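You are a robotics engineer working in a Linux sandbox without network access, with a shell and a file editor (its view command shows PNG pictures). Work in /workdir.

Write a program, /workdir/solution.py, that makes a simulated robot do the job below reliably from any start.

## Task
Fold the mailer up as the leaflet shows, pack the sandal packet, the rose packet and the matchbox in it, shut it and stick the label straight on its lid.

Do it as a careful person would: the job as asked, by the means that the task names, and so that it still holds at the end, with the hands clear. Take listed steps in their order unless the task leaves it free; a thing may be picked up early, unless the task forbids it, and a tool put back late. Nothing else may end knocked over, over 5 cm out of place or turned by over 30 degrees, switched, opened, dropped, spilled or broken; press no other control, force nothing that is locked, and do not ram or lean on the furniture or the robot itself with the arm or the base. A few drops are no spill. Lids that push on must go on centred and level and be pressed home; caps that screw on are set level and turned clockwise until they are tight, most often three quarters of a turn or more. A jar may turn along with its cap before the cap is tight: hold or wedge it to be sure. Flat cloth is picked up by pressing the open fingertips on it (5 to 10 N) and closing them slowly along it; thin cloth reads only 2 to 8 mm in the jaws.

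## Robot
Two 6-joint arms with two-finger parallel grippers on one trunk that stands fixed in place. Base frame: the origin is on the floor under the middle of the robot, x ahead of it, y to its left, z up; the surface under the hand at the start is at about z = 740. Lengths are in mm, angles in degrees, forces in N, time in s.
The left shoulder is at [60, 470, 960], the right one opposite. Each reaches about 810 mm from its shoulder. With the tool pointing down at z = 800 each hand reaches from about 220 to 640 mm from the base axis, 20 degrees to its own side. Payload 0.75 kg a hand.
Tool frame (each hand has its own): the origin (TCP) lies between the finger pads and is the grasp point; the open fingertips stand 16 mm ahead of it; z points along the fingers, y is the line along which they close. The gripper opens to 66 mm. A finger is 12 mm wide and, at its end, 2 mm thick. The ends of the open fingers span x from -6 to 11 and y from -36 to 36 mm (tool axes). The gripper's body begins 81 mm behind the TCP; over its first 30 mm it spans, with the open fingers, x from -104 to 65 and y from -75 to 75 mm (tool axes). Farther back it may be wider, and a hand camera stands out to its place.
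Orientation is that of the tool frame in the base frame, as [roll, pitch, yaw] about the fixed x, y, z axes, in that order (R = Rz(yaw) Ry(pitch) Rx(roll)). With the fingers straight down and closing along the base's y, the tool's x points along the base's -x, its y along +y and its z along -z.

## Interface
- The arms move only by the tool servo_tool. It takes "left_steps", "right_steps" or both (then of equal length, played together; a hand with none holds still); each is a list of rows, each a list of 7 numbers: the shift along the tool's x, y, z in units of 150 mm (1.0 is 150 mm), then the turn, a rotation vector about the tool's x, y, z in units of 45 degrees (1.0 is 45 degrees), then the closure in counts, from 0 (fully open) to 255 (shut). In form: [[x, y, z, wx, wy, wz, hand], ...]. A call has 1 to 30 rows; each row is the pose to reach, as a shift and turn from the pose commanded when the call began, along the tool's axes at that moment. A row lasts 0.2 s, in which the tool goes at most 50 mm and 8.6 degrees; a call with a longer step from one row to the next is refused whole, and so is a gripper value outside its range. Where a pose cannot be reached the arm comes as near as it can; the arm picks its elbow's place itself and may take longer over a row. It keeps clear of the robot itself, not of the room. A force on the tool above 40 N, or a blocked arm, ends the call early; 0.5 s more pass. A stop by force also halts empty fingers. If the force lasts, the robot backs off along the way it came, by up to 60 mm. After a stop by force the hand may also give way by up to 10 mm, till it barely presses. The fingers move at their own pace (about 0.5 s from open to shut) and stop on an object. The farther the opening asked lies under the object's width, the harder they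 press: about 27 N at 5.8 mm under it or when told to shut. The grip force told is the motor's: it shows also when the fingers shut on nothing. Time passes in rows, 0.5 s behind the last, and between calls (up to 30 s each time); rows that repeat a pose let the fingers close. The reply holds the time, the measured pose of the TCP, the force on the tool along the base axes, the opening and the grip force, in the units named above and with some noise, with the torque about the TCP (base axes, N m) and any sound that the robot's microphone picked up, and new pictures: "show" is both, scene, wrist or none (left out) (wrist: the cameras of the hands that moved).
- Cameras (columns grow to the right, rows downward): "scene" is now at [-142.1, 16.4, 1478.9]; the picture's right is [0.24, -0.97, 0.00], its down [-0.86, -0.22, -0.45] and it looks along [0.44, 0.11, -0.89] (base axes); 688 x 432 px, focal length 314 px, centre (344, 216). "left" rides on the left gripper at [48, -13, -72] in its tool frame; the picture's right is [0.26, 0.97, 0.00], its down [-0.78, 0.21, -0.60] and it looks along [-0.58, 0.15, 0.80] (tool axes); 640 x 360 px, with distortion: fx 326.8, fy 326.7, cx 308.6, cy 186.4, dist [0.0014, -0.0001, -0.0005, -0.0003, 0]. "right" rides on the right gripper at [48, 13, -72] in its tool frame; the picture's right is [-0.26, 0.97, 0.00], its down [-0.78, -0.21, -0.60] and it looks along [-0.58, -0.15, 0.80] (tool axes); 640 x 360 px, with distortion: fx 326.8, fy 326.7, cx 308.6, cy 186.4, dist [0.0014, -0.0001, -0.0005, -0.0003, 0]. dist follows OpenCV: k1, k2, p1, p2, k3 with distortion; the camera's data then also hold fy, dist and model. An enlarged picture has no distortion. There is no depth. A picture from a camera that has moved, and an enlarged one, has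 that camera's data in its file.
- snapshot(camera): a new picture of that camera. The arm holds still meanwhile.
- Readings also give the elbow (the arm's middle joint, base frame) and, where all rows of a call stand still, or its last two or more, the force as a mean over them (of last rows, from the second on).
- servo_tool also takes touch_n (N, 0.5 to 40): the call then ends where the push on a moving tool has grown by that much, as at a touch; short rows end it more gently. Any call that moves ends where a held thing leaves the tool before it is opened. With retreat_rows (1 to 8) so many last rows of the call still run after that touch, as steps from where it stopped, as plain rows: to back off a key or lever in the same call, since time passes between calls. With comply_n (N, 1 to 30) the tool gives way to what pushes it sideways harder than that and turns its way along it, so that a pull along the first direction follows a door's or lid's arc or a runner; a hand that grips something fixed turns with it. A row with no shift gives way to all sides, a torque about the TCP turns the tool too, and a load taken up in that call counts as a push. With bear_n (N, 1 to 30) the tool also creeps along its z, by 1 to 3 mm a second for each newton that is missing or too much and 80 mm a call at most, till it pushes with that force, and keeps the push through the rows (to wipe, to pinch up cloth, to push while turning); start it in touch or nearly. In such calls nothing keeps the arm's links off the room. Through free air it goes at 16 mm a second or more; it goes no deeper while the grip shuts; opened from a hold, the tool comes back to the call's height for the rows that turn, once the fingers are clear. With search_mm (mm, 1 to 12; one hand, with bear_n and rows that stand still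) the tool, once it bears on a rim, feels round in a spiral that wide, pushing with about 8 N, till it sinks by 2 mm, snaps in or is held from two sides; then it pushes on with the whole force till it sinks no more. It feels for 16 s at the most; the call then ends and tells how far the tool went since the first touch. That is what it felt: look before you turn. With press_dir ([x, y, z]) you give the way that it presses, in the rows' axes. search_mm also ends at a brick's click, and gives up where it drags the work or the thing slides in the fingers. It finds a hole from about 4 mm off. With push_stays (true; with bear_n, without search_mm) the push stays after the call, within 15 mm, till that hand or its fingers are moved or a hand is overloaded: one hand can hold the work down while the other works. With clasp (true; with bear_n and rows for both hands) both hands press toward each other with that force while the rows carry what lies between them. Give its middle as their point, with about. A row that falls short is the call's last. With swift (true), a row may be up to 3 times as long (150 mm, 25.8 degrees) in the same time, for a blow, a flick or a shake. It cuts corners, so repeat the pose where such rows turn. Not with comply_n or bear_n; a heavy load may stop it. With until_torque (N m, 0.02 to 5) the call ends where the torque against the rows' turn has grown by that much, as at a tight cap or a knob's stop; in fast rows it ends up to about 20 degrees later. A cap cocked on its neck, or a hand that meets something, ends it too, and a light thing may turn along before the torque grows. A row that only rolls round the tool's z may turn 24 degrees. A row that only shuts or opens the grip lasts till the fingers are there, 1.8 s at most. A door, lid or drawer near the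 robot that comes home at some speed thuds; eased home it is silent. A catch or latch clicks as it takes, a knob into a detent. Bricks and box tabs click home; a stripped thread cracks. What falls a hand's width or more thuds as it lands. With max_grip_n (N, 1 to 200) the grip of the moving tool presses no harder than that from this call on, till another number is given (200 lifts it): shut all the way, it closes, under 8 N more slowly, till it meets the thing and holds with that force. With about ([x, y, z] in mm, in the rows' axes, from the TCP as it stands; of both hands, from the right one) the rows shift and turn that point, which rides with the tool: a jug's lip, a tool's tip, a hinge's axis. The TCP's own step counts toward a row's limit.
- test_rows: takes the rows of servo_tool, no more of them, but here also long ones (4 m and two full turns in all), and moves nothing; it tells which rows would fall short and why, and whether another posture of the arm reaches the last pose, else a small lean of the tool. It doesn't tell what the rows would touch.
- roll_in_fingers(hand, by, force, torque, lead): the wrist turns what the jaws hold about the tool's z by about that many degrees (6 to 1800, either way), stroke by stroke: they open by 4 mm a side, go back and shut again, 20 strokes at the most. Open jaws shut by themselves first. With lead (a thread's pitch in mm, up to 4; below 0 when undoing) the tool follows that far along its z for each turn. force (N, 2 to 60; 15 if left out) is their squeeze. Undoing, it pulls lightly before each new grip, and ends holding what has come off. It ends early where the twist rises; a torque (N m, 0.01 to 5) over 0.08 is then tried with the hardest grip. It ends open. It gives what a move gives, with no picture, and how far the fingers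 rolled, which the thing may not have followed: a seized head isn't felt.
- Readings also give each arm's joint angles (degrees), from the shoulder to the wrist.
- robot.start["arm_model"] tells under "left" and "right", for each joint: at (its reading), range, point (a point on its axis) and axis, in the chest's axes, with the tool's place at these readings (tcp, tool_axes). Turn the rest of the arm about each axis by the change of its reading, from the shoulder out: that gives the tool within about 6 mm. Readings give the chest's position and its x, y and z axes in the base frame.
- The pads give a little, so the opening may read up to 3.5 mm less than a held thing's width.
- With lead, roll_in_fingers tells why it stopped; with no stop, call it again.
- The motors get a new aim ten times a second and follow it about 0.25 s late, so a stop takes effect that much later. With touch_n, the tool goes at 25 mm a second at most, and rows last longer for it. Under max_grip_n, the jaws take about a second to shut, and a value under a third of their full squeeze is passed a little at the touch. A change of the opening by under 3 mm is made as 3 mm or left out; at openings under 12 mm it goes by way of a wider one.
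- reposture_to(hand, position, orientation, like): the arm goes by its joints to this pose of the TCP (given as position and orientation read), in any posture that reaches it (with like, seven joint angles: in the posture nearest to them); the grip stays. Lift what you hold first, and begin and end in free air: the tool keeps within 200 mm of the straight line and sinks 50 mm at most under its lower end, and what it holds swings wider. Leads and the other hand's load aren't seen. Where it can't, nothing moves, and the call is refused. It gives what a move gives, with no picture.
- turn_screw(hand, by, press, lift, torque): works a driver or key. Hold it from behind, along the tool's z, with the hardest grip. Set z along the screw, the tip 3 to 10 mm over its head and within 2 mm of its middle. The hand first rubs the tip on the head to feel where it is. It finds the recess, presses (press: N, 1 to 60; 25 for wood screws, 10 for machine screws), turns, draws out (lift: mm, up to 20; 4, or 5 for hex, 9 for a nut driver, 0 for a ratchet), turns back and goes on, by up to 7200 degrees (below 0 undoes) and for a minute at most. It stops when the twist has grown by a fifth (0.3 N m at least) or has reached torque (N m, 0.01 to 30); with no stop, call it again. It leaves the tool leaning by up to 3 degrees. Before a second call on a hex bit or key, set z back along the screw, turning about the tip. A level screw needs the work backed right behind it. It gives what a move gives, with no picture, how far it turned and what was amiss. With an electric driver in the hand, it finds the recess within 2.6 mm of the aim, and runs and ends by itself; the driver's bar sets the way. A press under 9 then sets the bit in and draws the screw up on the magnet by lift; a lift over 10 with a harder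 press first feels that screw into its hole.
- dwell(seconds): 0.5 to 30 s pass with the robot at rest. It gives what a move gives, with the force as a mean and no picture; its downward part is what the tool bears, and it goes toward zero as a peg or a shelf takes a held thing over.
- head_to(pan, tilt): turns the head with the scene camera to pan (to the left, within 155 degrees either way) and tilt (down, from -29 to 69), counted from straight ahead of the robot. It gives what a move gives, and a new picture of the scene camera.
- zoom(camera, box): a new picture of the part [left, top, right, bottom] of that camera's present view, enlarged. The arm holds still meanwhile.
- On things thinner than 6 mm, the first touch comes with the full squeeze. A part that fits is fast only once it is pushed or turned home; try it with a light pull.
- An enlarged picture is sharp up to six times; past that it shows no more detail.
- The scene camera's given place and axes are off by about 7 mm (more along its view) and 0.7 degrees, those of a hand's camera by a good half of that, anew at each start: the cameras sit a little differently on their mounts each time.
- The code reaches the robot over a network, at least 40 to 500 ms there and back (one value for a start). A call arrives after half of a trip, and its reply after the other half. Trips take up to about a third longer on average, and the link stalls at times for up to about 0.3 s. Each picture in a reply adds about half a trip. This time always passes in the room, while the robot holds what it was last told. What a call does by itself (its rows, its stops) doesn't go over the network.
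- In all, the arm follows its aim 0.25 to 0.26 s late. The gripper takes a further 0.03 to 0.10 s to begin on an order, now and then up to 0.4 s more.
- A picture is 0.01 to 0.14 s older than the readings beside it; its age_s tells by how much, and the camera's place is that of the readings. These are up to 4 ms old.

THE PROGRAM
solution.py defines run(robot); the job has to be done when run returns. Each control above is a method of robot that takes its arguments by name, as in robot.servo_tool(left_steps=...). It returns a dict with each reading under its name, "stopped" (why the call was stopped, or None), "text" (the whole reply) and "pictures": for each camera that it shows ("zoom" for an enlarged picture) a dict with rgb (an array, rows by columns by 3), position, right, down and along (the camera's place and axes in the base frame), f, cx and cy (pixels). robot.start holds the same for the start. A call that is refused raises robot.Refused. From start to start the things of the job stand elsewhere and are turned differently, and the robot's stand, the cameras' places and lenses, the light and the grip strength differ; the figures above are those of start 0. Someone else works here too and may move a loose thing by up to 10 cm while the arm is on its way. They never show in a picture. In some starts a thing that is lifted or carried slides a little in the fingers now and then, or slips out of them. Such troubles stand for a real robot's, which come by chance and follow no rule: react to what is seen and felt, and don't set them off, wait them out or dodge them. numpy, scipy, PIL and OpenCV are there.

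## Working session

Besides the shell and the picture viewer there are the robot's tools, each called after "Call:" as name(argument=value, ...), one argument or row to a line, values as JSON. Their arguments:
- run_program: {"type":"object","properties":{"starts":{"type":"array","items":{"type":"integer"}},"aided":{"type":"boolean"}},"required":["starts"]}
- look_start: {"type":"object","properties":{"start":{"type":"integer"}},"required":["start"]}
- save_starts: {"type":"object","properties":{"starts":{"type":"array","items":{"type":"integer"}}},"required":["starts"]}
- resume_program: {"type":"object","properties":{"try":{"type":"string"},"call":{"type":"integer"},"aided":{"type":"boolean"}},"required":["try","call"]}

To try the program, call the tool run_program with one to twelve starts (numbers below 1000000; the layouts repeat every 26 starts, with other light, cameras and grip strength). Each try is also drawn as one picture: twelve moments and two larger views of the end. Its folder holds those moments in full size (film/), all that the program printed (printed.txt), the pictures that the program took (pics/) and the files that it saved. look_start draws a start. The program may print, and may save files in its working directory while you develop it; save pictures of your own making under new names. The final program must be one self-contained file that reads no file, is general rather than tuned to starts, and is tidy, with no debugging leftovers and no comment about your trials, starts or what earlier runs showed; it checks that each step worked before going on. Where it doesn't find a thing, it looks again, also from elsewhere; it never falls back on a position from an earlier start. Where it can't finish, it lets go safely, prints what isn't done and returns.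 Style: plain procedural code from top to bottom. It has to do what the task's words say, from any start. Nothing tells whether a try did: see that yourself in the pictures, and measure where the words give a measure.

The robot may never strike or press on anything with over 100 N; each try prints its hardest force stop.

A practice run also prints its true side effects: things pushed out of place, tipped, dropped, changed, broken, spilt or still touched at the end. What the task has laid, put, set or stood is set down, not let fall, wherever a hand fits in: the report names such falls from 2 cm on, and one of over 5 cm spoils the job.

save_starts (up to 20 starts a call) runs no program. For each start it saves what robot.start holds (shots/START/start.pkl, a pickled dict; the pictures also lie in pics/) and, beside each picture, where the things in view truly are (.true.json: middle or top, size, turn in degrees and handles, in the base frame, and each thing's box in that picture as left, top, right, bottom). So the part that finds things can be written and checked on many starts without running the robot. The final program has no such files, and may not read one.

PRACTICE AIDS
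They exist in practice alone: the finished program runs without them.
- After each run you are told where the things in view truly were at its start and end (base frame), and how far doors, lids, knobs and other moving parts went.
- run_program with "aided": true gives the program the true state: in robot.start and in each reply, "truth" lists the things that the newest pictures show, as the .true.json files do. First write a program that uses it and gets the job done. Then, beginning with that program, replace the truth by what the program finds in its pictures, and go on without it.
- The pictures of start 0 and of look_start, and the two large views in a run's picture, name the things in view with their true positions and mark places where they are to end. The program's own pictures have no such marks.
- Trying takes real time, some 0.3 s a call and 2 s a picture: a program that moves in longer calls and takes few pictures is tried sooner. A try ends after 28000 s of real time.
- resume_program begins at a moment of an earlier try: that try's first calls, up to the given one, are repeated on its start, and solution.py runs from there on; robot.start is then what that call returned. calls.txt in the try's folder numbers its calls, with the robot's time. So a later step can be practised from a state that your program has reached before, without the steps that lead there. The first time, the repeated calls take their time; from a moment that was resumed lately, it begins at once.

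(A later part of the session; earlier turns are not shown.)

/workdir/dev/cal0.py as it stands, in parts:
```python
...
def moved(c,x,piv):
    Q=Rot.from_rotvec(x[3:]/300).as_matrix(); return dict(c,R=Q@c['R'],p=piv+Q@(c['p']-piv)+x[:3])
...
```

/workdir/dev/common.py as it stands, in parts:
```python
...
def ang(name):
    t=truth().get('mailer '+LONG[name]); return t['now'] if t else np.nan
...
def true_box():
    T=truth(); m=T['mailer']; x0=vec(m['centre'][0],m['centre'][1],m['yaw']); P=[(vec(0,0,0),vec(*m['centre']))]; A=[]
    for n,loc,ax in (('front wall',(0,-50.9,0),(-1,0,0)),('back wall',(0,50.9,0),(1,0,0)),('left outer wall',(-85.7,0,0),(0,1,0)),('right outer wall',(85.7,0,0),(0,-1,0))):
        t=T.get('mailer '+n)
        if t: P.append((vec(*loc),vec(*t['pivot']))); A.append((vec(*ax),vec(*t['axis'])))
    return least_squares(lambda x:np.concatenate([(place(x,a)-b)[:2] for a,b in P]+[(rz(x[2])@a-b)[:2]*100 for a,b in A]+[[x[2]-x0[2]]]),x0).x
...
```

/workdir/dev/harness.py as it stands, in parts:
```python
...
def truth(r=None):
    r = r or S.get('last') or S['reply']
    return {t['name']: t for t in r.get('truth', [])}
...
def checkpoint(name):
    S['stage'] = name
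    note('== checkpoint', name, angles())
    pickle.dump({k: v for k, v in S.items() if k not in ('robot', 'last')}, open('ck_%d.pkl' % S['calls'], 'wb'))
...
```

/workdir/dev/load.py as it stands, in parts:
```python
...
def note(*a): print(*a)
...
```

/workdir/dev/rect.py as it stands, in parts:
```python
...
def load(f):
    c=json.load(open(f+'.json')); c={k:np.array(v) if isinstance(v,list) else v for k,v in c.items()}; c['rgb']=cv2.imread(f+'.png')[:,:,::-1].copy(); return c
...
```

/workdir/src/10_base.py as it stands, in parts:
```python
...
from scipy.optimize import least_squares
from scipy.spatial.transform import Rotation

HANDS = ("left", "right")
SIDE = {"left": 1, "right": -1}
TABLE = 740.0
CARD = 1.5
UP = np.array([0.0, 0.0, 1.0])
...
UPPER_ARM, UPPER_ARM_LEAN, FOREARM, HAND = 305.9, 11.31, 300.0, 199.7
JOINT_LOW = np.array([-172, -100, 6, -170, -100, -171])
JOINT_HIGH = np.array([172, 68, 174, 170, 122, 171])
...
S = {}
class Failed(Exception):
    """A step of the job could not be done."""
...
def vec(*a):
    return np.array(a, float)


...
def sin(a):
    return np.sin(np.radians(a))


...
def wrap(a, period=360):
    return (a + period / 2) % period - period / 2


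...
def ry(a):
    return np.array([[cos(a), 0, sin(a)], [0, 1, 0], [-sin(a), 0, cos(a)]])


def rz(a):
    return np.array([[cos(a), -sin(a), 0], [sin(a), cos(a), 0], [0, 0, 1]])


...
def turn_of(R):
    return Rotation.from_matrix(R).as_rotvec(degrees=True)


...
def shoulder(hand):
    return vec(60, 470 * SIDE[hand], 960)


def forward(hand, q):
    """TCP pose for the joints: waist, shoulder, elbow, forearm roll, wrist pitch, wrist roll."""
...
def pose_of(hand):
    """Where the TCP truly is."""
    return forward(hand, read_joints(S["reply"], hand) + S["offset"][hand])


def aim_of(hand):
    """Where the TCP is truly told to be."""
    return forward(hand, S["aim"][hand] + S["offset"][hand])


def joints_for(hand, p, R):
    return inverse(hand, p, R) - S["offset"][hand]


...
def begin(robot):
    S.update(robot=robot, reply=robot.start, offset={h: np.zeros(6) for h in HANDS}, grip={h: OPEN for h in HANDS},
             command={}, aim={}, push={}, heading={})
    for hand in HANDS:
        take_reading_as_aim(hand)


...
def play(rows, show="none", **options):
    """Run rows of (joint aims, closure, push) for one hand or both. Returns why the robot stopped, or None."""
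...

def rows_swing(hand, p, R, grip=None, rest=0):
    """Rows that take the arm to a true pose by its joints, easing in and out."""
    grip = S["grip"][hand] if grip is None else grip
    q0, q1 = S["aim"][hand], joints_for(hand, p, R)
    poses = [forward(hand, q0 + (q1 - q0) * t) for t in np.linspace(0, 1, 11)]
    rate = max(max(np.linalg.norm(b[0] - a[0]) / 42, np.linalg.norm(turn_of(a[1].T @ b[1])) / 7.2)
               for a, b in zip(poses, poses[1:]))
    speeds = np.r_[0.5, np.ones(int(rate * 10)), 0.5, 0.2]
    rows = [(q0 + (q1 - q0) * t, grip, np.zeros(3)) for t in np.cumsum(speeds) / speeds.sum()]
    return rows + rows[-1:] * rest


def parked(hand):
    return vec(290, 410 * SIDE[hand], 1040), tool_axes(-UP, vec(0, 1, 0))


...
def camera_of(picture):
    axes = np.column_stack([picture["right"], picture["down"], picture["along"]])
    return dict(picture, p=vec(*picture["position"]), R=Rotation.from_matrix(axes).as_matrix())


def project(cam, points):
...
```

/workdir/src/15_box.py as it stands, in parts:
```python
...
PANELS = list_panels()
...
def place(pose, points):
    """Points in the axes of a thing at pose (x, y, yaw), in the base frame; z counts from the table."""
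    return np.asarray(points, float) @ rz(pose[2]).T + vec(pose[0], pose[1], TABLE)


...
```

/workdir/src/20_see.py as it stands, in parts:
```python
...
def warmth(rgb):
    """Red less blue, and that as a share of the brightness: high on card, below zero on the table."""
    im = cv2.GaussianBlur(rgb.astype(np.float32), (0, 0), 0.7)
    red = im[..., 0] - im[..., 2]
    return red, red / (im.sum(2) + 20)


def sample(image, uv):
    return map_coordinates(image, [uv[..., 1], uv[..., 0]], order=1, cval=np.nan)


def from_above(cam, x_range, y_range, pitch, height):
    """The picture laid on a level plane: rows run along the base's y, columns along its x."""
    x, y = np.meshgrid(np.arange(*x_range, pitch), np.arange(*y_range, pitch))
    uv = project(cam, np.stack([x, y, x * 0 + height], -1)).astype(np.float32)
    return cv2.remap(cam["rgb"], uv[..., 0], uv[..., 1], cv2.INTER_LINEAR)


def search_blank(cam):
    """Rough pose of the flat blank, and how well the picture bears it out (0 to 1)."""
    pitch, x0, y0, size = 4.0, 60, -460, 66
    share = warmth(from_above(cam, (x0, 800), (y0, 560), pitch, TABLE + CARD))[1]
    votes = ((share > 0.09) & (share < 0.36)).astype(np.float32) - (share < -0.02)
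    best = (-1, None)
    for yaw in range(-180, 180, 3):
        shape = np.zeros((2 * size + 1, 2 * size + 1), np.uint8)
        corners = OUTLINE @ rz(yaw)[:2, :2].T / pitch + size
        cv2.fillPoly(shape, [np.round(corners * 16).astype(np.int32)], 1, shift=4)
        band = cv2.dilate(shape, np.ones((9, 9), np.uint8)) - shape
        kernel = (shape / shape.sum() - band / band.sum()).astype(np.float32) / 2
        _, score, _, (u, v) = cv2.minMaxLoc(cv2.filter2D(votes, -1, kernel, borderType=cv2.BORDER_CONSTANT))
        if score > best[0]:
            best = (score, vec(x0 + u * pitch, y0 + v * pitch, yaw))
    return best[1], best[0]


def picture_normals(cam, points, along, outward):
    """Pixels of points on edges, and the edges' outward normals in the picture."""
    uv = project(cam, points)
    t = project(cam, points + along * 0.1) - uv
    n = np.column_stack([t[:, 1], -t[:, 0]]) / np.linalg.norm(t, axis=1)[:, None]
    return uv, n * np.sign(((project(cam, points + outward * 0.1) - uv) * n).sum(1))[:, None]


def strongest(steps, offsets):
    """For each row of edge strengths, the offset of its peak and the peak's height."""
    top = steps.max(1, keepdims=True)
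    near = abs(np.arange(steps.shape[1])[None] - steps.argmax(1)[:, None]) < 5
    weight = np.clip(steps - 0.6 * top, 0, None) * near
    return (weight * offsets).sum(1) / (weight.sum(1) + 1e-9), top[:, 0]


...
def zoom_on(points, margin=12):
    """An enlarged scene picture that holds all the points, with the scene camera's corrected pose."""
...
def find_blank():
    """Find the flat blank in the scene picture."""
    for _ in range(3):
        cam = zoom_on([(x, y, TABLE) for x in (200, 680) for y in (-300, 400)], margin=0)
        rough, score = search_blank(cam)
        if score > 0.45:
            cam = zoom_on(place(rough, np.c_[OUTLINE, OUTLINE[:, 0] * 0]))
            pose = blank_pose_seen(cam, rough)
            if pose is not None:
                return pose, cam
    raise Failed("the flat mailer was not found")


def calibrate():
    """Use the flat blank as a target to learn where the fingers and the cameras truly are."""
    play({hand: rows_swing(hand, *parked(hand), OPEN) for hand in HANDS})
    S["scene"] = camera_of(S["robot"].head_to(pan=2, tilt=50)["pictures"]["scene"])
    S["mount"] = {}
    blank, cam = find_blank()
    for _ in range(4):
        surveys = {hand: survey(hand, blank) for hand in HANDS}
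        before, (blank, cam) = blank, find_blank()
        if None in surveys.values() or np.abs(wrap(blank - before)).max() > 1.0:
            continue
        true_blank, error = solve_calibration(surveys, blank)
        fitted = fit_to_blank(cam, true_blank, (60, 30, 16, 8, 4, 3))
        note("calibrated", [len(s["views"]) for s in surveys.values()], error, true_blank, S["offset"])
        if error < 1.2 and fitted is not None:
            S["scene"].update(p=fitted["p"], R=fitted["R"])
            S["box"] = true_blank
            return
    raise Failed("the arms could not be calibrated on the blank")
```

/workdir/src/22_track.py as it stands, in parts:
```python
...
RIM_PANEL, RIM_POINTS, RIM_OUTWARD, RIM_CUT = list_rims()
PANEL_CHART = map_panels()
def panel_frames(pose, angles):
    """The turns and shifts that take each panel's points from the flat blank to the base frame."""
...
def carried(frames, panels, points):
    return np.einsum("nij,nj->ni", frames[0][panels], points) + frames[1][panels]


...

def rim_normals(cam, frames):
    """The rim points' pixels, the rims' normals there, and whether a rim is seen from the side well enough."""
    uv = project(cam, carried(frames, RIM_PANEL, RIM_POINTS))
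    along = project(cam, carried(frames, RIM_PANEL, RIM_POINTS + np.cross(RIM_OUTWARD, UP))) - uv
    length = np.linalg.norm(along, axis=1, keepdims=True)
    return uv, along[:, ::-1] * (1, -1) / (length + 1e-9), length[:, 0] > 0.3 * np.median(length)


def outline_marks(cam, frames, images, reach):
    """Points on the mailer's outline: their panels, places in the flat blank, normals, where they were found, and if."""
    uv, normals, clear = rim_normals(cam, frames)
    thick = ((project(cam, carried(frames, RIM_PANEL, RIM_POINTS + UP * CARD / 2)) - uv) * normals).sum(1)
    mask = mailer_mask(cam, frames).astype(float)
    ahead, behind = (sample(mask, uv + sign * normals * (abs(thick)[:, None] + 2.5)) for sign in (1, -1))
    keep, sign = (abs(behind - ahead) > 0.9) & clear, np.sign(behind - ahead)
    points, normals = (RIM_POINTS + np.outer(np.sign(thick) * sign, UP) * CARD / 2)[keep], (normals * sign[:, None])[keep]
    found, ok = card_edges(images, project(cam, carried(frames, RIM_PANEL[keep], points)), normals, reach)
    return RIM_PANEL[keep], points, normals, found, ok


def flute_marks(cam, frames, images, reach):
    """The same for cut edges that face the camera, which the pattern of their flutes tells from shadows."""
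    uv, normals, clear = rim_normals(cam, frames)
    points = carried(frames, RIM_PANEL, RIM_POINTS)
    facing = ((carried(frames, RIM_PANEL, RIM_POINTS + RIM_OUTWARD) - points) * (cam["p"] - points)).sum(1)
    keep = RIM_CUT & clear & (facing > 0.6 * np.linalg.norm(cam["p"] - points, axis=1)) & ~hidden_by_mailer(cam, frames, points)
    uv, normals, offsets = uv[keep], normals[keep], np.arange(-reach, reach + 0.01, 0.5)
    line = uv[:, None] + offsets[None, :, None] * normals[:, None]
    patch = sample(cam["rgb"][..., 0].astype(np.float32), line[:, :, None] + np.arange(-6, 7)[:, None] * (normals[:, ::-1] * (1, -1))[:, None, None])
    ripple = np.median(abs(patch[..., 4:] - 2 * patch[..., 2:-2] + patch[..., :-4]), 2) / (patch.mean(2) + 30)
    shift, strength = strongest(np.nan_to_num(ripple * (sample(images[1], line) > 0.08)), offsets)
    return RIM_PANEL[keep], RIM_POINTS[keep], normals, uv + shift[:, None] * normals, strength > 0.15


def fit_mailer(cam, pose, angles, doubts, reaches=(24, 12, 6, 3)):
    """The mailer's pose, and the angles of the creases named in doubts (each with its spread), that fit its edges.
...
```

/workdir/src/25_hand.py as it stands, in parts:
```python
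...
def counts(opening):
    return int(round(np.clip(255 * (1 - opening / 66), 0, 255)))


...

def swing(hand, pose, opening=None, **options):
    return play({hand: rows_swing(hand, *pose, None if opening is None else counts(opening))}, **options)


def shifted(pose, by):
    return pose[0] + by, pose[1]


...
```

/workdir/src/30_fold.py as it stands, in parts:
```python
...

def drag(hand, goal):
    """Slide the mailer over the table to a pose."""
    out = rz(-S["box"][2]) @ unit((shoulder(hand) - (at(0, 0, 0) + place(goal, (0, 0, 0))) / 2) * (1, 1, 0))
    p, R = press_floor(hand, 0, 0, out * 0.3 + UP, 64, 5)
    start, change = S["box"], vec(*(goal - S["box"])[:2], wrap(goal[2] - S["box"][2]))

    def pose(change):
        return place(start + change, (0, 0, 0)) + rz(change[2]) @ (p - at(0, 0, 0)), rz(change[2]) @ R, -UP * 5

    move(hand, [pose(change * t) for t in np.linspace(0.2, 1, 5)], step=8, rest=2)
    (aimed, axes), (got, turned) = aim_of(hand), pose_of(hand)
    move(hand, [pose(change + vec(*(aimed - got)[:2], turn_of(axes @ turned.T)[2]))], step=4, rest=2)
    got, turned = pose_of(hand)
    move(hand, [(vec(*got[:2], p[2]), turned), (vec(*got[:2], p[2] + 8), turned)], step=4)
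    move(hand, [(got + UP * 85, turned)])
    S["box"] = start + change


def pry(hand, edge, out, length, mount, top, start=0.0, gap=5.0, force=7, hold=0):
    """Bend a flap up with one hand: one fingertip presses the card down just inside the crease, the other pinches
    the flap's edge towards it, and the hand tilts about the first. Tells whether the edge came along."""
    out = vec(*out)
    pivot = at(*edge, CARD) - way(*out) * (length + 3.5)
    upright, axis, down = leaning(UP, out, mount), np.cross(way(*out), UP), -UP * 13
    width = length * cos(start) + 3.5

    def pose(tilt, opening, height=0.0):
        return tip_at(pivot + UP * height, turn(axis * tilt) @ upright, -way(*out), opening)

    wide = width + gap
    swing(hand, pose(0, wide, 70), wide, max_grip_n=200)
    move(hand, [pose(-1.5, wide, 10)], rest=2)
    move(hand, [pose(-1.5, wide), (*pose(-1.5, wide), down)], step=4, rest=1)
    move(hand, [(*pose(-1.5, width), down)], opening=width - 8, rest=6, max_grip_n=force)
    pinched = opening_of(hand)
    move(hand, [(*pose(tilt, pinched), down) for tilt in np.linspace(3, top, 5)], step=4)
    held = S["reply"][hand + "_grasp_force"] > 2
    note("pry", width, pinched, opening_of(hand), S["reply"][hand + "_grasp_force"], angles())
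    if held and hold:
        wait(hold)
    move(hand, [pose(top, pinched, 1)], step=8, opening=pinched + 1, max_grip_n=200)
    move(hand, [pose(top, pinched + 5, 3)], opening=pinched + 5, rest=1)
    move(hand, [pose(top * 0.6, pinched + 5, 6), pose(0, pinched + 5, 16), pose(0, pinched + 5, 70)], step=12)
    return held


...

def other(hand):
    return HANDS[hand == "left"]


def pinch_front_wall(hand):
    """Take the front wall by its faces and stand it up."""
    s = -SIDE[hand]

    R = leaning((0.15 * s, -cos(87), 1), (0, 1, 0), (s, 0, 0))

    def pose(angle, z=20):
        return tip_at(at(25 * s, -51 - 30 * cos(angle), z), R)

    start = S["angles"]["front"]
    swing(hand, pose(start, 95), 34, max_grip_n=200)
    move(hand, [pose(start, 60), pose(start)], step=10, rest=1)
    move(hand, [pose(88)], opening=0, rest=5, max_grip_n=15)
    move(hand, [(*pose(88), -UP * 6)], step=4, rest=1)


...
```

```bash
cd /workdir && cat > src/24_things.py <<'E'


# ---------------------------------------------------------------- the goods and the label in a picture

GOODS = {"sandal packet": (38, 70, 22), "rose packet": (38, 70, 22), "matchbox": (37, 56, 17)}
SIZES = {**GOODS, "label": (60, 80, 0)}
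HUES = {"sandal packet": (27, 10, 0.63), "rose packet": (-14, 22, 0.27), "matchbox": (48, 10, 0.62)}
FEEDER_TOP = 75.0


def likeness(rgb, name):
    """How much each pixel looks like that thing, from 0 to 1."""
    hue, saturation, value = cv2.cvtColor(cv2.GaussianBlur(rgb.astype(np.float32), (0, 0), 0.6), cv2.COLOR_RGB2HSV).transpose(2, 0, 1)
    if name == "label":
        return np.clip((value / np.median(value) - 1.1) * 2.5, 0, 1) * np.clip((0.36 - saturation) * 12, 0, 1)
    middle, width, least = HUES[name]
    return (np.clip((width - abs(wrap(hue - middle))) / 4 + 0.5, 0, 1) * np.clip((saturation - least) * 10 + 0.5, 0, 1)
            * np.clip(value / 15 - 2, 0, 1))


def block_corners(pose, size, base):
    return place(pose, [(x * size[0] / 2, y * size[1] / 2, base + z * size[2]) for x in (-1, 1) for y in (-1, 1) for z in (0, 1)])


def block_guesses(cam, image, size, base):
    """The few poses on the table where the image is high within the block and low around it."""
    pitch, x0, y0, half = 3.0, 170, -560, 26
    plan = from_above(dict(cam, rgb=image), (x0, 790), (y0, 560), pitch, TABLE + base + size[2] / 2)
    grid = np.stack(np.meshgrid(*[np.arange(-half, half + 1) * pitch] * 2), -1)
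    scores = []
    for yaw in range(0, 180, 10):
        outside = (abs(grid @ rz(yaw)[:2, :2]) - vec(*size[:2]) / 2).max(2)
        inner, band = outside < 0, abs(outside - 8 - size[2] / 2) < 5
        scores.append(cv2.filter2D(plan, -1, (inner / inner.sum() - band / band.sum()).astype(np.float32)))
    scores, guesses = np.array(scores), []
    while len(guesses) < 4 and scores.max() > 0.25:
        k, v, u = np.unravel_index(scores.argmax(), scores.shape)
        guesses.append(vec(x0 + u * pitch, y0 + v * pitch, 10 * k))
        scores[:, max(0, v - 12):v + 13, max(0, u - 12):u + 13] = 0
    return guesses


def fit_block(cam, image, pose, size, base):
    """The pose at which a block's outline lies on the image's edges, and the share of the outline that does."""
    scale = cam["f"] / np.linalg.norm(place(pose, (0, 0, base)) - cam["p"])
    for reach in np.array([12, 7, 4, 2.5]) * scale + 1:
        hull = cv2.convexHull(project(cam, block_corners(pose, size, base)).astype(np.float32), returnPoints=False)[:, 0]
        corners = block_corners(np.zeros(3), size, base)[hull] - UP * TABLE
        sides = [(a + (b - a) * t, b - a) for a, b in zip(corners, np.roll(corners, -1, 0))
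                 for t in np.linspace(0.1, 0.9, int(np.linalg.norm(b - a) / 3))]
        local, along = np.array(sides).transpose(1, 0, 2)
        uv = project(cam, place(pose, local))
        normals = (project(cam, place(pose, local + along * 0.01)) - uv)[:, ::-1] * (1, -1)
        normals *= (np.sign((normals * (uv - uv.mean(0))).sum(1)) / np.linalg.norm(normals, axis=1))[:, None]
        offsets, gap = np.arange(-reach, reach + 0.01, 0.5), max(1.2, scale)
        inner, outer, beyond = (sample(image, uv[:, None] + (offsets + d)[None, :, None] * normals[:, None]) for d in (-gap, gap, 4 * gap))
        shift, strength = strongest(np.nan_to_num(inner - np.maximum(outer, beyond)), offsets)
        found, ok = uv + shift[:, None] * normals, strength > 0.3
        if ok.sum() < 15:
            return pose, 0.0
        fit = least_squares(lambda x: ((project(cam, place(x, local[ok])) - found[ok]) * normals[ok]).sum(1), pose,
                            loss="cauchy", f_scale=reach / 4)
        pose = fit.x
    return pose, (abs(fit.fun) < 0.4 + 1.1 * scale).sum() / len(ok)


def find_thing(cam, name, near=None, least=0.55):
    """The pose of a good or the label in a picture, or None; near is a pose to try first."""
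    image, size, base = likeness(cam["rgb"], name), SIZES[name], FEEDER_TOP if name == "label" else CARD / 2
    if near is not None:
        pose, share = fit_block(cam, image, near, size, base)
        if share > max(least, 0.7):
            return pose
    fits = [fit_block(cam, image, guess, size, base) for guess in block_guesses(cam, image, size, base)]
    pose, share = max(fits, key=lambda fit: fit[1], default=(None, 0))
    S["share"] = share, sorted(round(f[1], 2) for f in fits)
    return pose if share > least else None
E
sed -i '/^GOODS = /d' src/40_pack.py; sed -i '/^FEEDER_TOP = /d' src/60_label.py
cat > /tmp/t3.py <<'E'
exec(open('/workdir/dev/load.py').read())
import json,time
np.set_printoptions(precision=0)
for s in range(26):
    st=pickle.load(open(f'/workdir/shots/{s}/start.pkl','rb')); cam=camera_of(st['pictures']['scene'])
    t=json.load(open(glob.glob(f'/workdir/shots/{s}/pics/*scene.true.json')[0])); t=t if isinstance(t,list) else t.get('things',t); T={x['name']:x for x in t}
    o=[]
    for n in SIZES:
        p=find_thing(cam,n,least=0)
        if n not in T: o.append('--%.2f'%S['share'][0]); continue
        if p is None: o.append('NONE'); continue
        e=p-vec(*T[n]['centre'][:2],T[n]['yaw']); e[2]=wrap(e[2],180)
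        o.append('%d,%d,%d %s'%(*e,'/'.join('%d'%(100*x) for x in S['share'][1][::-1][:2])))
    print(s,' | '.join(o))
E
python3 /tmp/t3.py
```

```text
0 -10,-13,-11 39/36 | -5,-13,-3 81/46 | -315,-375,-26 56/46 | 191,-704,73 50/48
1 7,2,-14 36/36 | 10,0,-7 56/35 | 5,1,2 69 | 11,6,0 85/50
2 16,14,-1 73/67 | 15,12,-2 71/44 | -20,-361,-64 56/54 | 18,15,0 79/45
3 -12,-3,-12 32/25 | -13,0,-3 50/48 | -285,-384,24 50/34 | -33,-5,-87 49/49
4 19,2,-1 79/46 | 22,0,1 93/45 | 26,-1,1 59 | 19,6,0 63/38
5 13,11,-6 48/38 | 12,6,-1 85/51 | -274,-472,68 56/50 | 145,-357,-43 50/48
6 5,-1,3 57/46 | 5,-1,1 93/92 | -286,-561,-14 63/51 | 194,-19,6 59/52
7 1,0,-1 46/27 | -1,4,3 85/39 | -68,-311,31 61/56 | -4,5,0 100/50
8 -9,3,-6 50/46 | -11,2,-3 93/50 | -10,1,2 61 | 162,-122,9 50/49
9 0,-8,4 48/37 | 0,-6,-1 88/31 | 0,-6,-4 59/51 | -1,0,0 92/51
10 -10,5,4 69/39 | -11,3,-3 76/46 | -2,5,0 61/56 | -7,7,1 55/52
11 -3,-4,-1 73/51 | 2,-10,0 99/48 | 3,-10,4 46 | 7,5,0 50/50
12 9,0,-9 39/28 | 13,0,-3 68/63 | 8,0,-21 56 | 8,5,0 72/49
13 -15,0,-1 51/39 | -14,0,-2 68/38 | -12,0,-3 60 | -15,0,1 98/53
14 34,-484,-35 55/48 | -3,3,0 80/43 | -247,-319,-66 50/37 | 198,-820,-39 53/50
15 2,-2,-2 52/39 | 0,-6,-6 83/43 | 1,-6,10 51 | 3,-6,0 100/67
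16 6,0,2 49/25 | 3,-1,-3 67/67 | -251,-436,-33 53/46 | 7,2,0 50/41
17 3,9,-2 55/38 | 6,9,-2 55/54 | 14,5,4 50 | -6,13,1 62/50
18 21,-6,10 38/36 | 15,-5,-2 85/85 | -135,-378,56 60/60 | 138,-626,-28 51/51
19 4,-4,6 42/21 | 1,-2,-3 56/45 | -174,-422,83 54/53 | 1,-3,0 72/50
20 -22,-5,5 40/27 | -13,-5,2 68/46 | -15,-5,20 34 | 100,-231,-35 75/42
21 13,9,-2 67/44 | 16,5,-1 77/51 | 17,7,-3 56 | 11,10,1 47/43
22 19,-14,3 67/39 | 23,-13,0 95/49 | 26,-13,11 46 | 18,-1,0 50/49
23 0,-10,11 40/40 | -1,-6,-3 71/62 | -2,-5,-1 53 | 0,-10,0 50/46
24 3,-2,2 55/23 | 6,-3,-5 61/40 | -302,-373,32 56/44 | 7,4,0 73/49
25 -15,4,7 38/18 | -18,6,-2 63/52 | -18,6,1 59 | -13,1,0 57/50
```

```bash
cd /workdir && cat > /tmp/t4.py <<'E'
exec(open('/workdir/dev/load.py').read())
import json
out=[]; L={}
for s in range(26):
    st=pickle.load(open(f'/workdir/shots/{s}/start.pkl','rb')); cam=camera_of(st['pictures']['scene'])
    T={}
    for f in glob.glob(f'/workdir/shots/{s}/pics/*.true.json'):
        t=json.load(open(f)); t=t if isinstance(t,list) else t.get('things',t); T.update({x['name']:x for x in t})
    L[s]=T
    im=from_above(cam,(190,820),(-560,480),3.3,TABLE).transpose(1,0,2)[::-1,::-1].copy(); im=np.clip(im*1.4,0,255).astype(np.uint8)
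    px=lambda p:np.round(np.c_[(480-p[:,1])/3.3,(820-p[:,0])/3.3]).astype(np.int32)
    for n,x in T.items():
        if n.startswith('mailer') and n!='mailer leaflet': continue
        col=(255,255,0) if n in GOODS else (255,0,0)
        cv2.polylines(im,[px(block_corners(vec(*x['centre'][:2],x['yaw']),x['size'],0)[[0,2,6,4]])],True,col,1)
    cv2.circle(im,tuple(px(shoulder('right')[None])[0]),int(590/3.3),(0,255,0),1)
    cv2.putText(im,str(s),(3,16),0,.6,(255,255,255),2); out.append(im)
pickle.dump(L,open('/workdir/dev/layouts.pkl','wb'))
while len(out)%5: out.append(out[0]*0)
cv2.imwrite('/workdir/view/a.png',np.vstack([np.hstack(out[i:i+5]) for i in range(0,len(out),5)])[:,:,::-1])
E
python3 /tmp/t4.py
```

```text
(no output)
```

View /workdir/view/a.png

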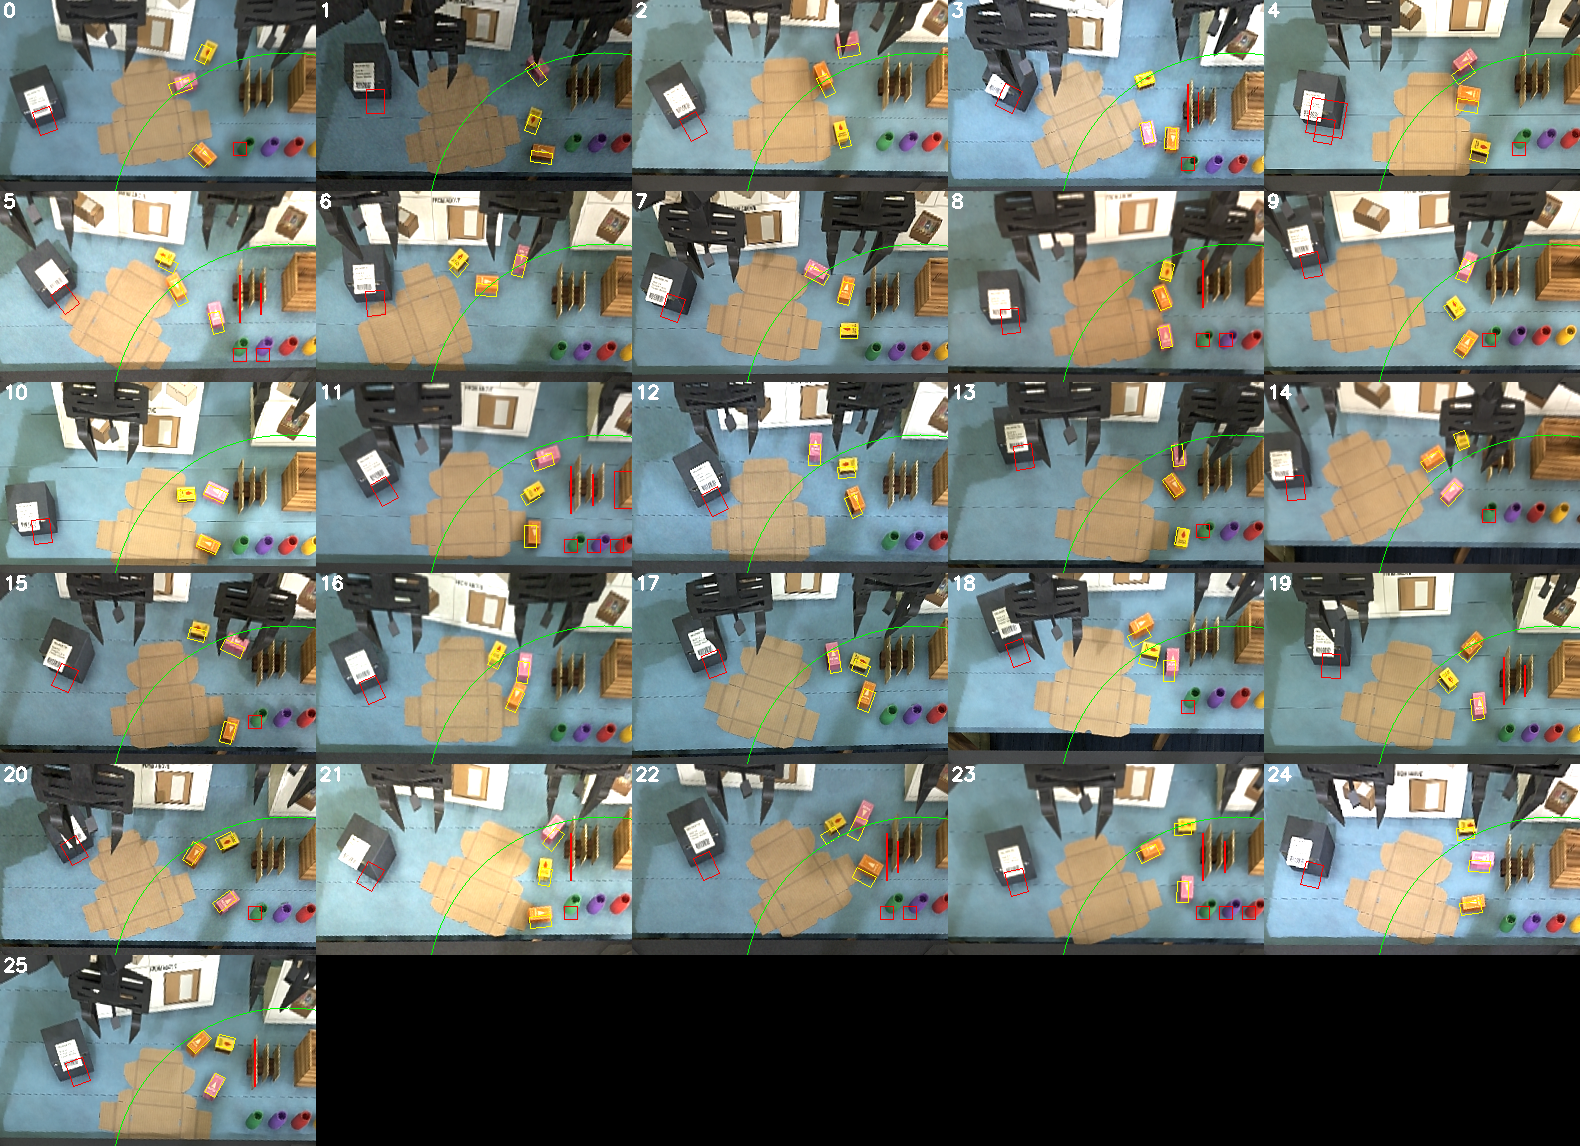

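```bash
cd /workdir
python3 - <<'E'
s=open('/workdir/src/20_see.py').read()
a=s.index('def search_blank'); b=s.index('def picture_normals')
s=s[:a]+s[b:]
s=s.replace('rough, score = search_blank(cam)','rough, score = search_mailer(cam)')
s=s.replace('''    S["mount"] = {}
''','')
open('/workdir/src/20_see.py','w').write(s)
s=open('/workdir/src/10_base.py').read()
s=s.replace("command={}, aim={}, push={}, heading={})","command={}, aim={}, push={}, heading={}, mount={}, box=vec(360, 0, -90), angles=dict.fromkeys(PANELS, 0.0),\n             goods={}, clutter=np.zeros((0, 3)), carrying=None)")
a=s.index('def rows_swing'); b=s.index('def parked')
s=s[:a]+'''def rows_along(hand, path, grip=None, rest=0):
    """Rows that take the arm along a closely sampled path of joints, easing in and out."""
    grip = S["grip"][hand] if grip is None else grip
    poses = [forward(hand, q) for q in path]
    cost = np.cumsum([0] + [max(np.linalg.norm(b[0] - a[0]) / 42, np.linalg.norm(turn_of(a[1].T @ b[1])) / 7.2, 1e-6)
                            for a, b in zip(poses, poses[1:])])
    speeds = np.r_[0.5, np.ones(int(cost[-1])), 0.5, 0.2]
    rows = [(vec(*[np.interp(t, cost, joint) for joint in path.T]), grip, np.zeros(3))
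            for t in np.cumsum(speeds) / speeds.sum() * cost[-1]]
    return rows + rows[-1:] * rest


def rows_swing(hand, p, R, grip=None, rest=0):
    """Rows that take the arm to a true pose straight by its joints."""
    return rows_along(hand, np.linspace(S["aim"][hand], joints_for(hand, p, R), 20), grip, rest)


'''+s[b:]
s=s.replace("from scipy.spatial.transform","from scipy.spatial import cKDTree\nfrom scipy.spatial.transform")
open('/workdir/src/10_base.py','w').write(s)
s=open('/workdir/src/22_track.py').read()
s=s.replace('''    keep, sign = (abs(behind - ahead) > 0.9) & clear, np.sign(behind - ahead)''','''    keep, sign = (abs(behind - ahead) > 0.9) & clear & in_view(cam, uv), np.sign(behind - ahead)''')
s=s.replace('''    uv, normals, offsets = uv[keep]''','''    keep &= in_view(cam, uv)
    uv, normals, offsets = uv[keep]''')
s=s.replace('''def rim_normals''','''def in_view(cam, uv):
    """Which pixels lie in the picture and are not covered by an arm."""
    inside = np.all((uv > 4) & (uv < vec(*cam["rgb"].shape[1::-1]) - 5), 1)
    for centres, radii in cam.get("arms", ()):
        sizes = cam["f"] * radii / ((centres - cam["p"]) @ cam["R"][:, 2])
        inside &= np.all(np.linalg.norm(uv[:, None] - project(cam, centres), axis=2) > sizes + 3, 1)
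    return inside


def rim_normals''')
s+='''

def search_mailer(cam):
    """Rough pose of the mailer, folded as last seen, and how well the picture bears it out (0 to 1)."""
    pitch, x0, y0, size = 4.0, 60, -460, 72
    share = warmth(from_above(cam, (x0, 900), (y0, 560), pitch, TABLE))[1]
    votes = ((share > 0.09) & (share < 0.36)).astype(np.float32) - (share < -0.02)
    best = (-1, None)
    for yaw in range(-180, 180, 3):
        shape = np.zeros((2 * size + 1, 2 * size + 1), np.uint8)
        for (_, _, _, outline), M, shift in zip(PANELS.values(), *panel_frames(vec(*S["box"][:2], yaw), S["angles"])):
            rays = np.c_[outline, np.zeros(len(outline))] @ M.T + shift - cam["p"]
            shadow = cam["p"][:2] + rays[:, :2] * (TABLE - cam["p"][2]) / rays[:, 2:]
            cv2.fillPoly(shape, [np.round(((shadow - S["box"][:2]) / pitch + size) * 16).astype(np.int32)], 1, shift=4)
        band = cv2.dilate(shape, np.ones((9, 9), np.uint8)) - shape
        kernel = (shape / shape.sum() - band / band.sum()).astype(np.float32) / 2
        _, score, _, (u, v) = cv2.minMaxLoc(cv2.filter2D(votes, -1, kernel, borderType=cv2.BORDER_CONSTANT))
        if score > best[0]:
            best = (score, vec(x0 + u * pitch, y0 + v * pitch, yaw))
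    return best[1], best[0]
'''
open('/workdir/src/22_track.py','w').write(s)
s=open('/workdir/src/25_hand.py').read()
a=s.index('def swing'); b=s.index('def shifted')
s=s[:a]+s[b:s.index('def park')].rstrip()+'\n'
open('/workdir/src/25_hand.py','w').write(s)
E
cat > src/26_room.py <<'E'


# ---------------------------------------------------------------- keeping clear of things

def arm_balls(hand, q, opening):
    """Balls that together hold a hand and its forearm: their centres and radii. q are the true joints."""
    p, R = forward(hand, q)
    balls = [(-82, 0, -100, 28), (50, -13 * SIDE[hand], -78, 14)] + [(0, 0, z, 33) for z in (-130, -165, -200)]
    for s in (1, -1):
        balls += [(2 - 3 * t, s * (opening / 2 + 2 + 12 * t), 16 - 70 * t, 4 + 16 * t) for t in (0.05, 0.2, 0.4, 0.65, 1)]
        balls += [(0, s * y, z, 22) for y in (20, 55) for z in (-88, -110)]
    if hand == "right" and S["carrying"]:
        balls += [(x, 0, 12, 24) for x in (-20, 20)]
    balls, fore = np.array(balls), (rz(q[0]) @ ry(q[1] + q[2] - 90))[:, 0]
    forearm = p - R[:, 2] * HAND - np.outer(np.arange(35, FOREARM, 35), fore)
    return np.vstack([p + balls[:, :3] @ R.T, forearm]), np.r_[balls[:, 3], np.full(len(forearm), 34)]


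def balls_now(hand):
    return arm_balls(hand, S["aim"][hand] + S["offset"][hand], 66 * (1 - S["grip"][hand] / 255))


def block_points(pose, size, shift=(0, 0, 0)):
    """Points all through a block that stands on the table."""
    axes = [np.linspace(-a / 2, a / 2, int(a / 9) + 2) for a in size]
    return place(pose, np.stack(np.meshgrid(*axes), -1).reshape(-1, 3) + (0, 0, size[2] / 2) + shift)


def mailer_points():
    v, u = np.nonzero(PANEL_CHART[::7, ::7] < 255)
    inside = np.c_[u * 7 - 200, v * 7 - 120, u * 0]
    return carried(panel_frames(S["box"], S["angles"]), np.r_[RIM_PANEL, PANEL_CHART[v * 7, u * 7]], np.r_[RIM_POINTS, inside])


def obstacles(without=None):
    goods = [block_points(pose, GOODS[name]) for name, pose in S["goods"].items() if name not in (without, S["carrying"])]
    return cKDTree(np.vstack([mailer_points(), S["clutter"], *goods]))


def room_for(hand, q, opening, things):
    """How far the hand, at these joints, keeps from the things, the robot's plate and the other arm."""
    centres, radii = arm_balls(hand, q + S["offset"][hand], opening)
    others, other_radii = balls_now(other(hand))
    plate = np.hypot(np.maximum(centres[:, 0] - 190, 0), np.maximum(centres[:, 2] - 830, 0))
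    arm = (np.linalg.norm(centres[:, None] - others, axis=2) - other_radii).min(1)
    return (np.min([things.query(centres, distance_upper_bound=80)[0], plate, arm, centres[:, 2] - TABLE + 8], 0) - radii).min()


def plan_swing(hand, goal, opening):
    """A path of the joints to a goal, bowed upward, inward or aside as little as it takes to keep clear."""
    start, things, t = S["aim"][hand], obstacles(), np.linspace(0, 1, 41)[:, None]
    ends = [(forward(hand, q)[0], room_for(hand, q, opening, things)) for q in (start, goal)]
    bows = [vec(aside * SIDE[hand], -up - inward / 2, inward, 0, up / 2, 0)
            for up in (0, 5, 10, 17, 26, 36) for inward in (0, 14, 30) for aside in (0, 8, 18, 32)]
    best = (-np.inf, None)
    for bow in sorted(bows, key=np.linalg.norm):
        path = start + (goal - start) * t * t * (3 - 2 * t) + np.sin(np.pi * t) * bow
        path = np.clip(path, np.minimum(JOINT_LOW + 3, np.minimum(start, goal)), np.maximum(JOINT_HIGH - 3, np.maximum(start, goal)))
        spare = np.inf
        for q in path[1:-1]:
            p = forward(hand, q)[0]
            wanted = min(22, *[room - 3 + 0.2 * np.linalg.norm(p - end) for end, room in ends])
            spare = min(spare, room_for(hand, q, opening, things) - wanted)
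            if spare <= best[0]:
                break
        if spare > best[0]:
            best = (spare, path)
        if spare >= 0:
            break
    if best[0] < 0: note("  tight swing", hand, best[0], [e[1] for e in ends])
    return best[1]


def swing(hand, pose, opening=None, rest=0, **options):
    """Take the hand through the air to a pose."""
    now = 66 * (1 - S["grip"][hand] / 255)
    path = plan_swing(hand, joints_for(hand, *pose), now if opening is None else max(now, opening))
    return play({hand: rows_along(hand, path, None if opening is None else counts(opening), rest)}, **options)


def park(*hands):
    for hand in hands:
        if np.linalg.norm(aim_of(hand)[0] - parked(hand)[0]) > 20:
            swing(hand, parked(hand))


def other(hand):
    return HANDS[hand == "left"]


# ---------------------------------------------------------------- looking

def scene_view(points, margin=12):
    return dict(zoom_on(points, margin), arms=[balls_now(hand) for hand in HANDS])


def whole_table():
    return scene_view([(x, y, TABLE) for x in (220, 700) for y in (-360, 400)], 0)


def hand_view(hand):
    """The newest picture of a hand's camera, with the camera's true pose."""
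    p, R = pose_of(hand)
    mount = S["mount"][hand]
    return dict(S["reply"]["pictures"][hand], p=p + R @ mount["p"], R=R @ mount["R"])


def look(doubts=None):
    """Find the mailer again, and the angles of those creases that are in doubt. Tells how far it has moved."""
    before, doubts = S["box"], {"front": 1.5, "back": 1.5, "lid": 1.5, **(doubts or {})}
    for attempt in range(3):
        if attempt:
            S["box"] = search_mailer(whole_table())[0]
        cam = scene_view(mailer_points(), 18)
        pose, angles, share = fit_mailer(cam, S["box"], S["angles"], doubts)
        if share > 0.55:
            S["box"], S["angles"] = vec(*pose[:2], wrap(pose[2] + 90) - 90), angles
            note("look %.2f" % share, seen_against_truth(doubts))
            return np.linalg.norm(place(pose, (150, 0, 0)) - place(before, (150, 0, 0))) / 2 + np.linalg.norm(place(pose, (-150, 0, 0)) - place(before, (-150, 0, 0))) / 2
        note("  lost %.2f" % share, pose, angles_now())
        S["box"] = before
    raise Failed("the mailer was lost from sight")


def find_on_table(name):
    """Find a good or the label anywhere on the table, then measure it in a close view."""
    size, base = SIZES[name], FEEDER_TOP if name == "label" else 0
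    sides = [(130, 450), (-60, 300)] if name == "label" else [(-400, 40), (-140, 300), (-540, -160)]
    for low, high in sides + sides[:1]:
        rough = find_thing(scene_view([(x, y, TABLE + base) for x in (260, 700) for y in (low, high)], 0), name, least=0.45)
        if rough is not None:
            pose = find_thing(scene_view(block_corners(rough, size, base)), name, rough, 0.65)
            note(name, S["share"], thing_against_truth(name, pose))
            if pose is not None:
                return pose
    raise Failed(f"the {name} was not found")


def find_clutter():
    """Note where the things stand that are no part of the job, and the label's feeder."""
    cam, pitch = scene_view([(x, y, TABLE) for x in (240, 680) for y in (-520, 0)], 0), 4
    plan = from_above(cam, (250, 680), (-520, -120), pitch, TABLE)
    hue, saturation, _ = cv2.cvtColor(plan.astype(np.float32), cv2.COLOR_RGB2HSV).transpose(2, 0, 1)
    taken = cv2.morphologyEx((((hue < 70) | (hue > 250) | (saturation > 0.45)) & (saturation > 0.25)).astype(np.uint8), cv2.MORPH_OPEN, np.ones((2, 2)))
    v, u = np.nonzero(taken)
    spots = np.c_[250 + u * pitch, -520 + v * pitch, u * 0 + TABLE]
    known = np.vstack([mailer_points()] + [block_points(pose, GOODS[name]) for name, pose in S["goods"].items()])
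    spots = spots[cKDTree(project(cam, known)).query(project(cam, spots))[0] > 11 * cam["f"] / 900]
    S["clutter"] = np.vstack([spots + UP * z for z in (10, 30, 48)] + [block_points(S["label"], (120, 118, FEEDER_TOP), (0, 42, 0)),
                                                                     block_points(S["label"], (60, 24, 1), (0, -28, FEEDER_TOP))])
E
python3 - <<'E'
s=open('/workdir/src/30_fold.py').read()
a=s.index('def other(hand)'); b=s.index('def pinch_front_wall'); s=s[:a]+s[b:]
a=s.index('def drag(hand'); b=s.index('def pry('); s=s[:a]+s[b:]
open('/workdir/src/30_fold.py','w').write(s)
E
cat >> dev/common.py <<'E'
def angles_now(): return angles()
def abbr(n): return ''.join(w[0] for w in n.split()) if ' ' in n else n
def seen_against_truth(doubts):
    T=truth(); o='%s '%S['box']
    if 'mailer' in T:
        S.setdefault('bias',S['box']-true_box()); e=S['box']-true_box()-S['bias']; e[2]=wrap(e[2])
        if abs(e).max()>1: o+='ERR%s '%e
        if T['mailer']['tilt']: o+='TILT%d '%T['mailer']['tilt']
    return o+' '.join('%s=%d%s'%(abbr(n),round(S['angles'][n]),'' if abs(ang(n)-S['angles'][n])<2 else '?' if ang(n)!=ang(n) else '(%d)'%ang(n)) for n in doubts if doubts[n]>2 or abs(ang(n)-S['angles'][n])>3)
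def thing_against_truth(n,pose):
    t=truth().get(n)
    if pose is None or not t: return pose
    e=pose-vec(*t['centre'][:2],t['yaw']); e[2]=wrap(e[2],180); return '%s err %s'%(pose,e)
E
cat > dev/e30.py <<'E'
def experiment():
    calibrate(); look(); note('bias',S.get('bias'))
    S['label']=find_on_table('label')
    for n in GOODS: S['goods'][n]=find_on_table(n)
    find_clutter(); checkpoint('seen')
    S['robot'].head_to(pan=150,tilt=0)
E
python3 dev/build.py dev/e30.py
```

```text
(no output)
```

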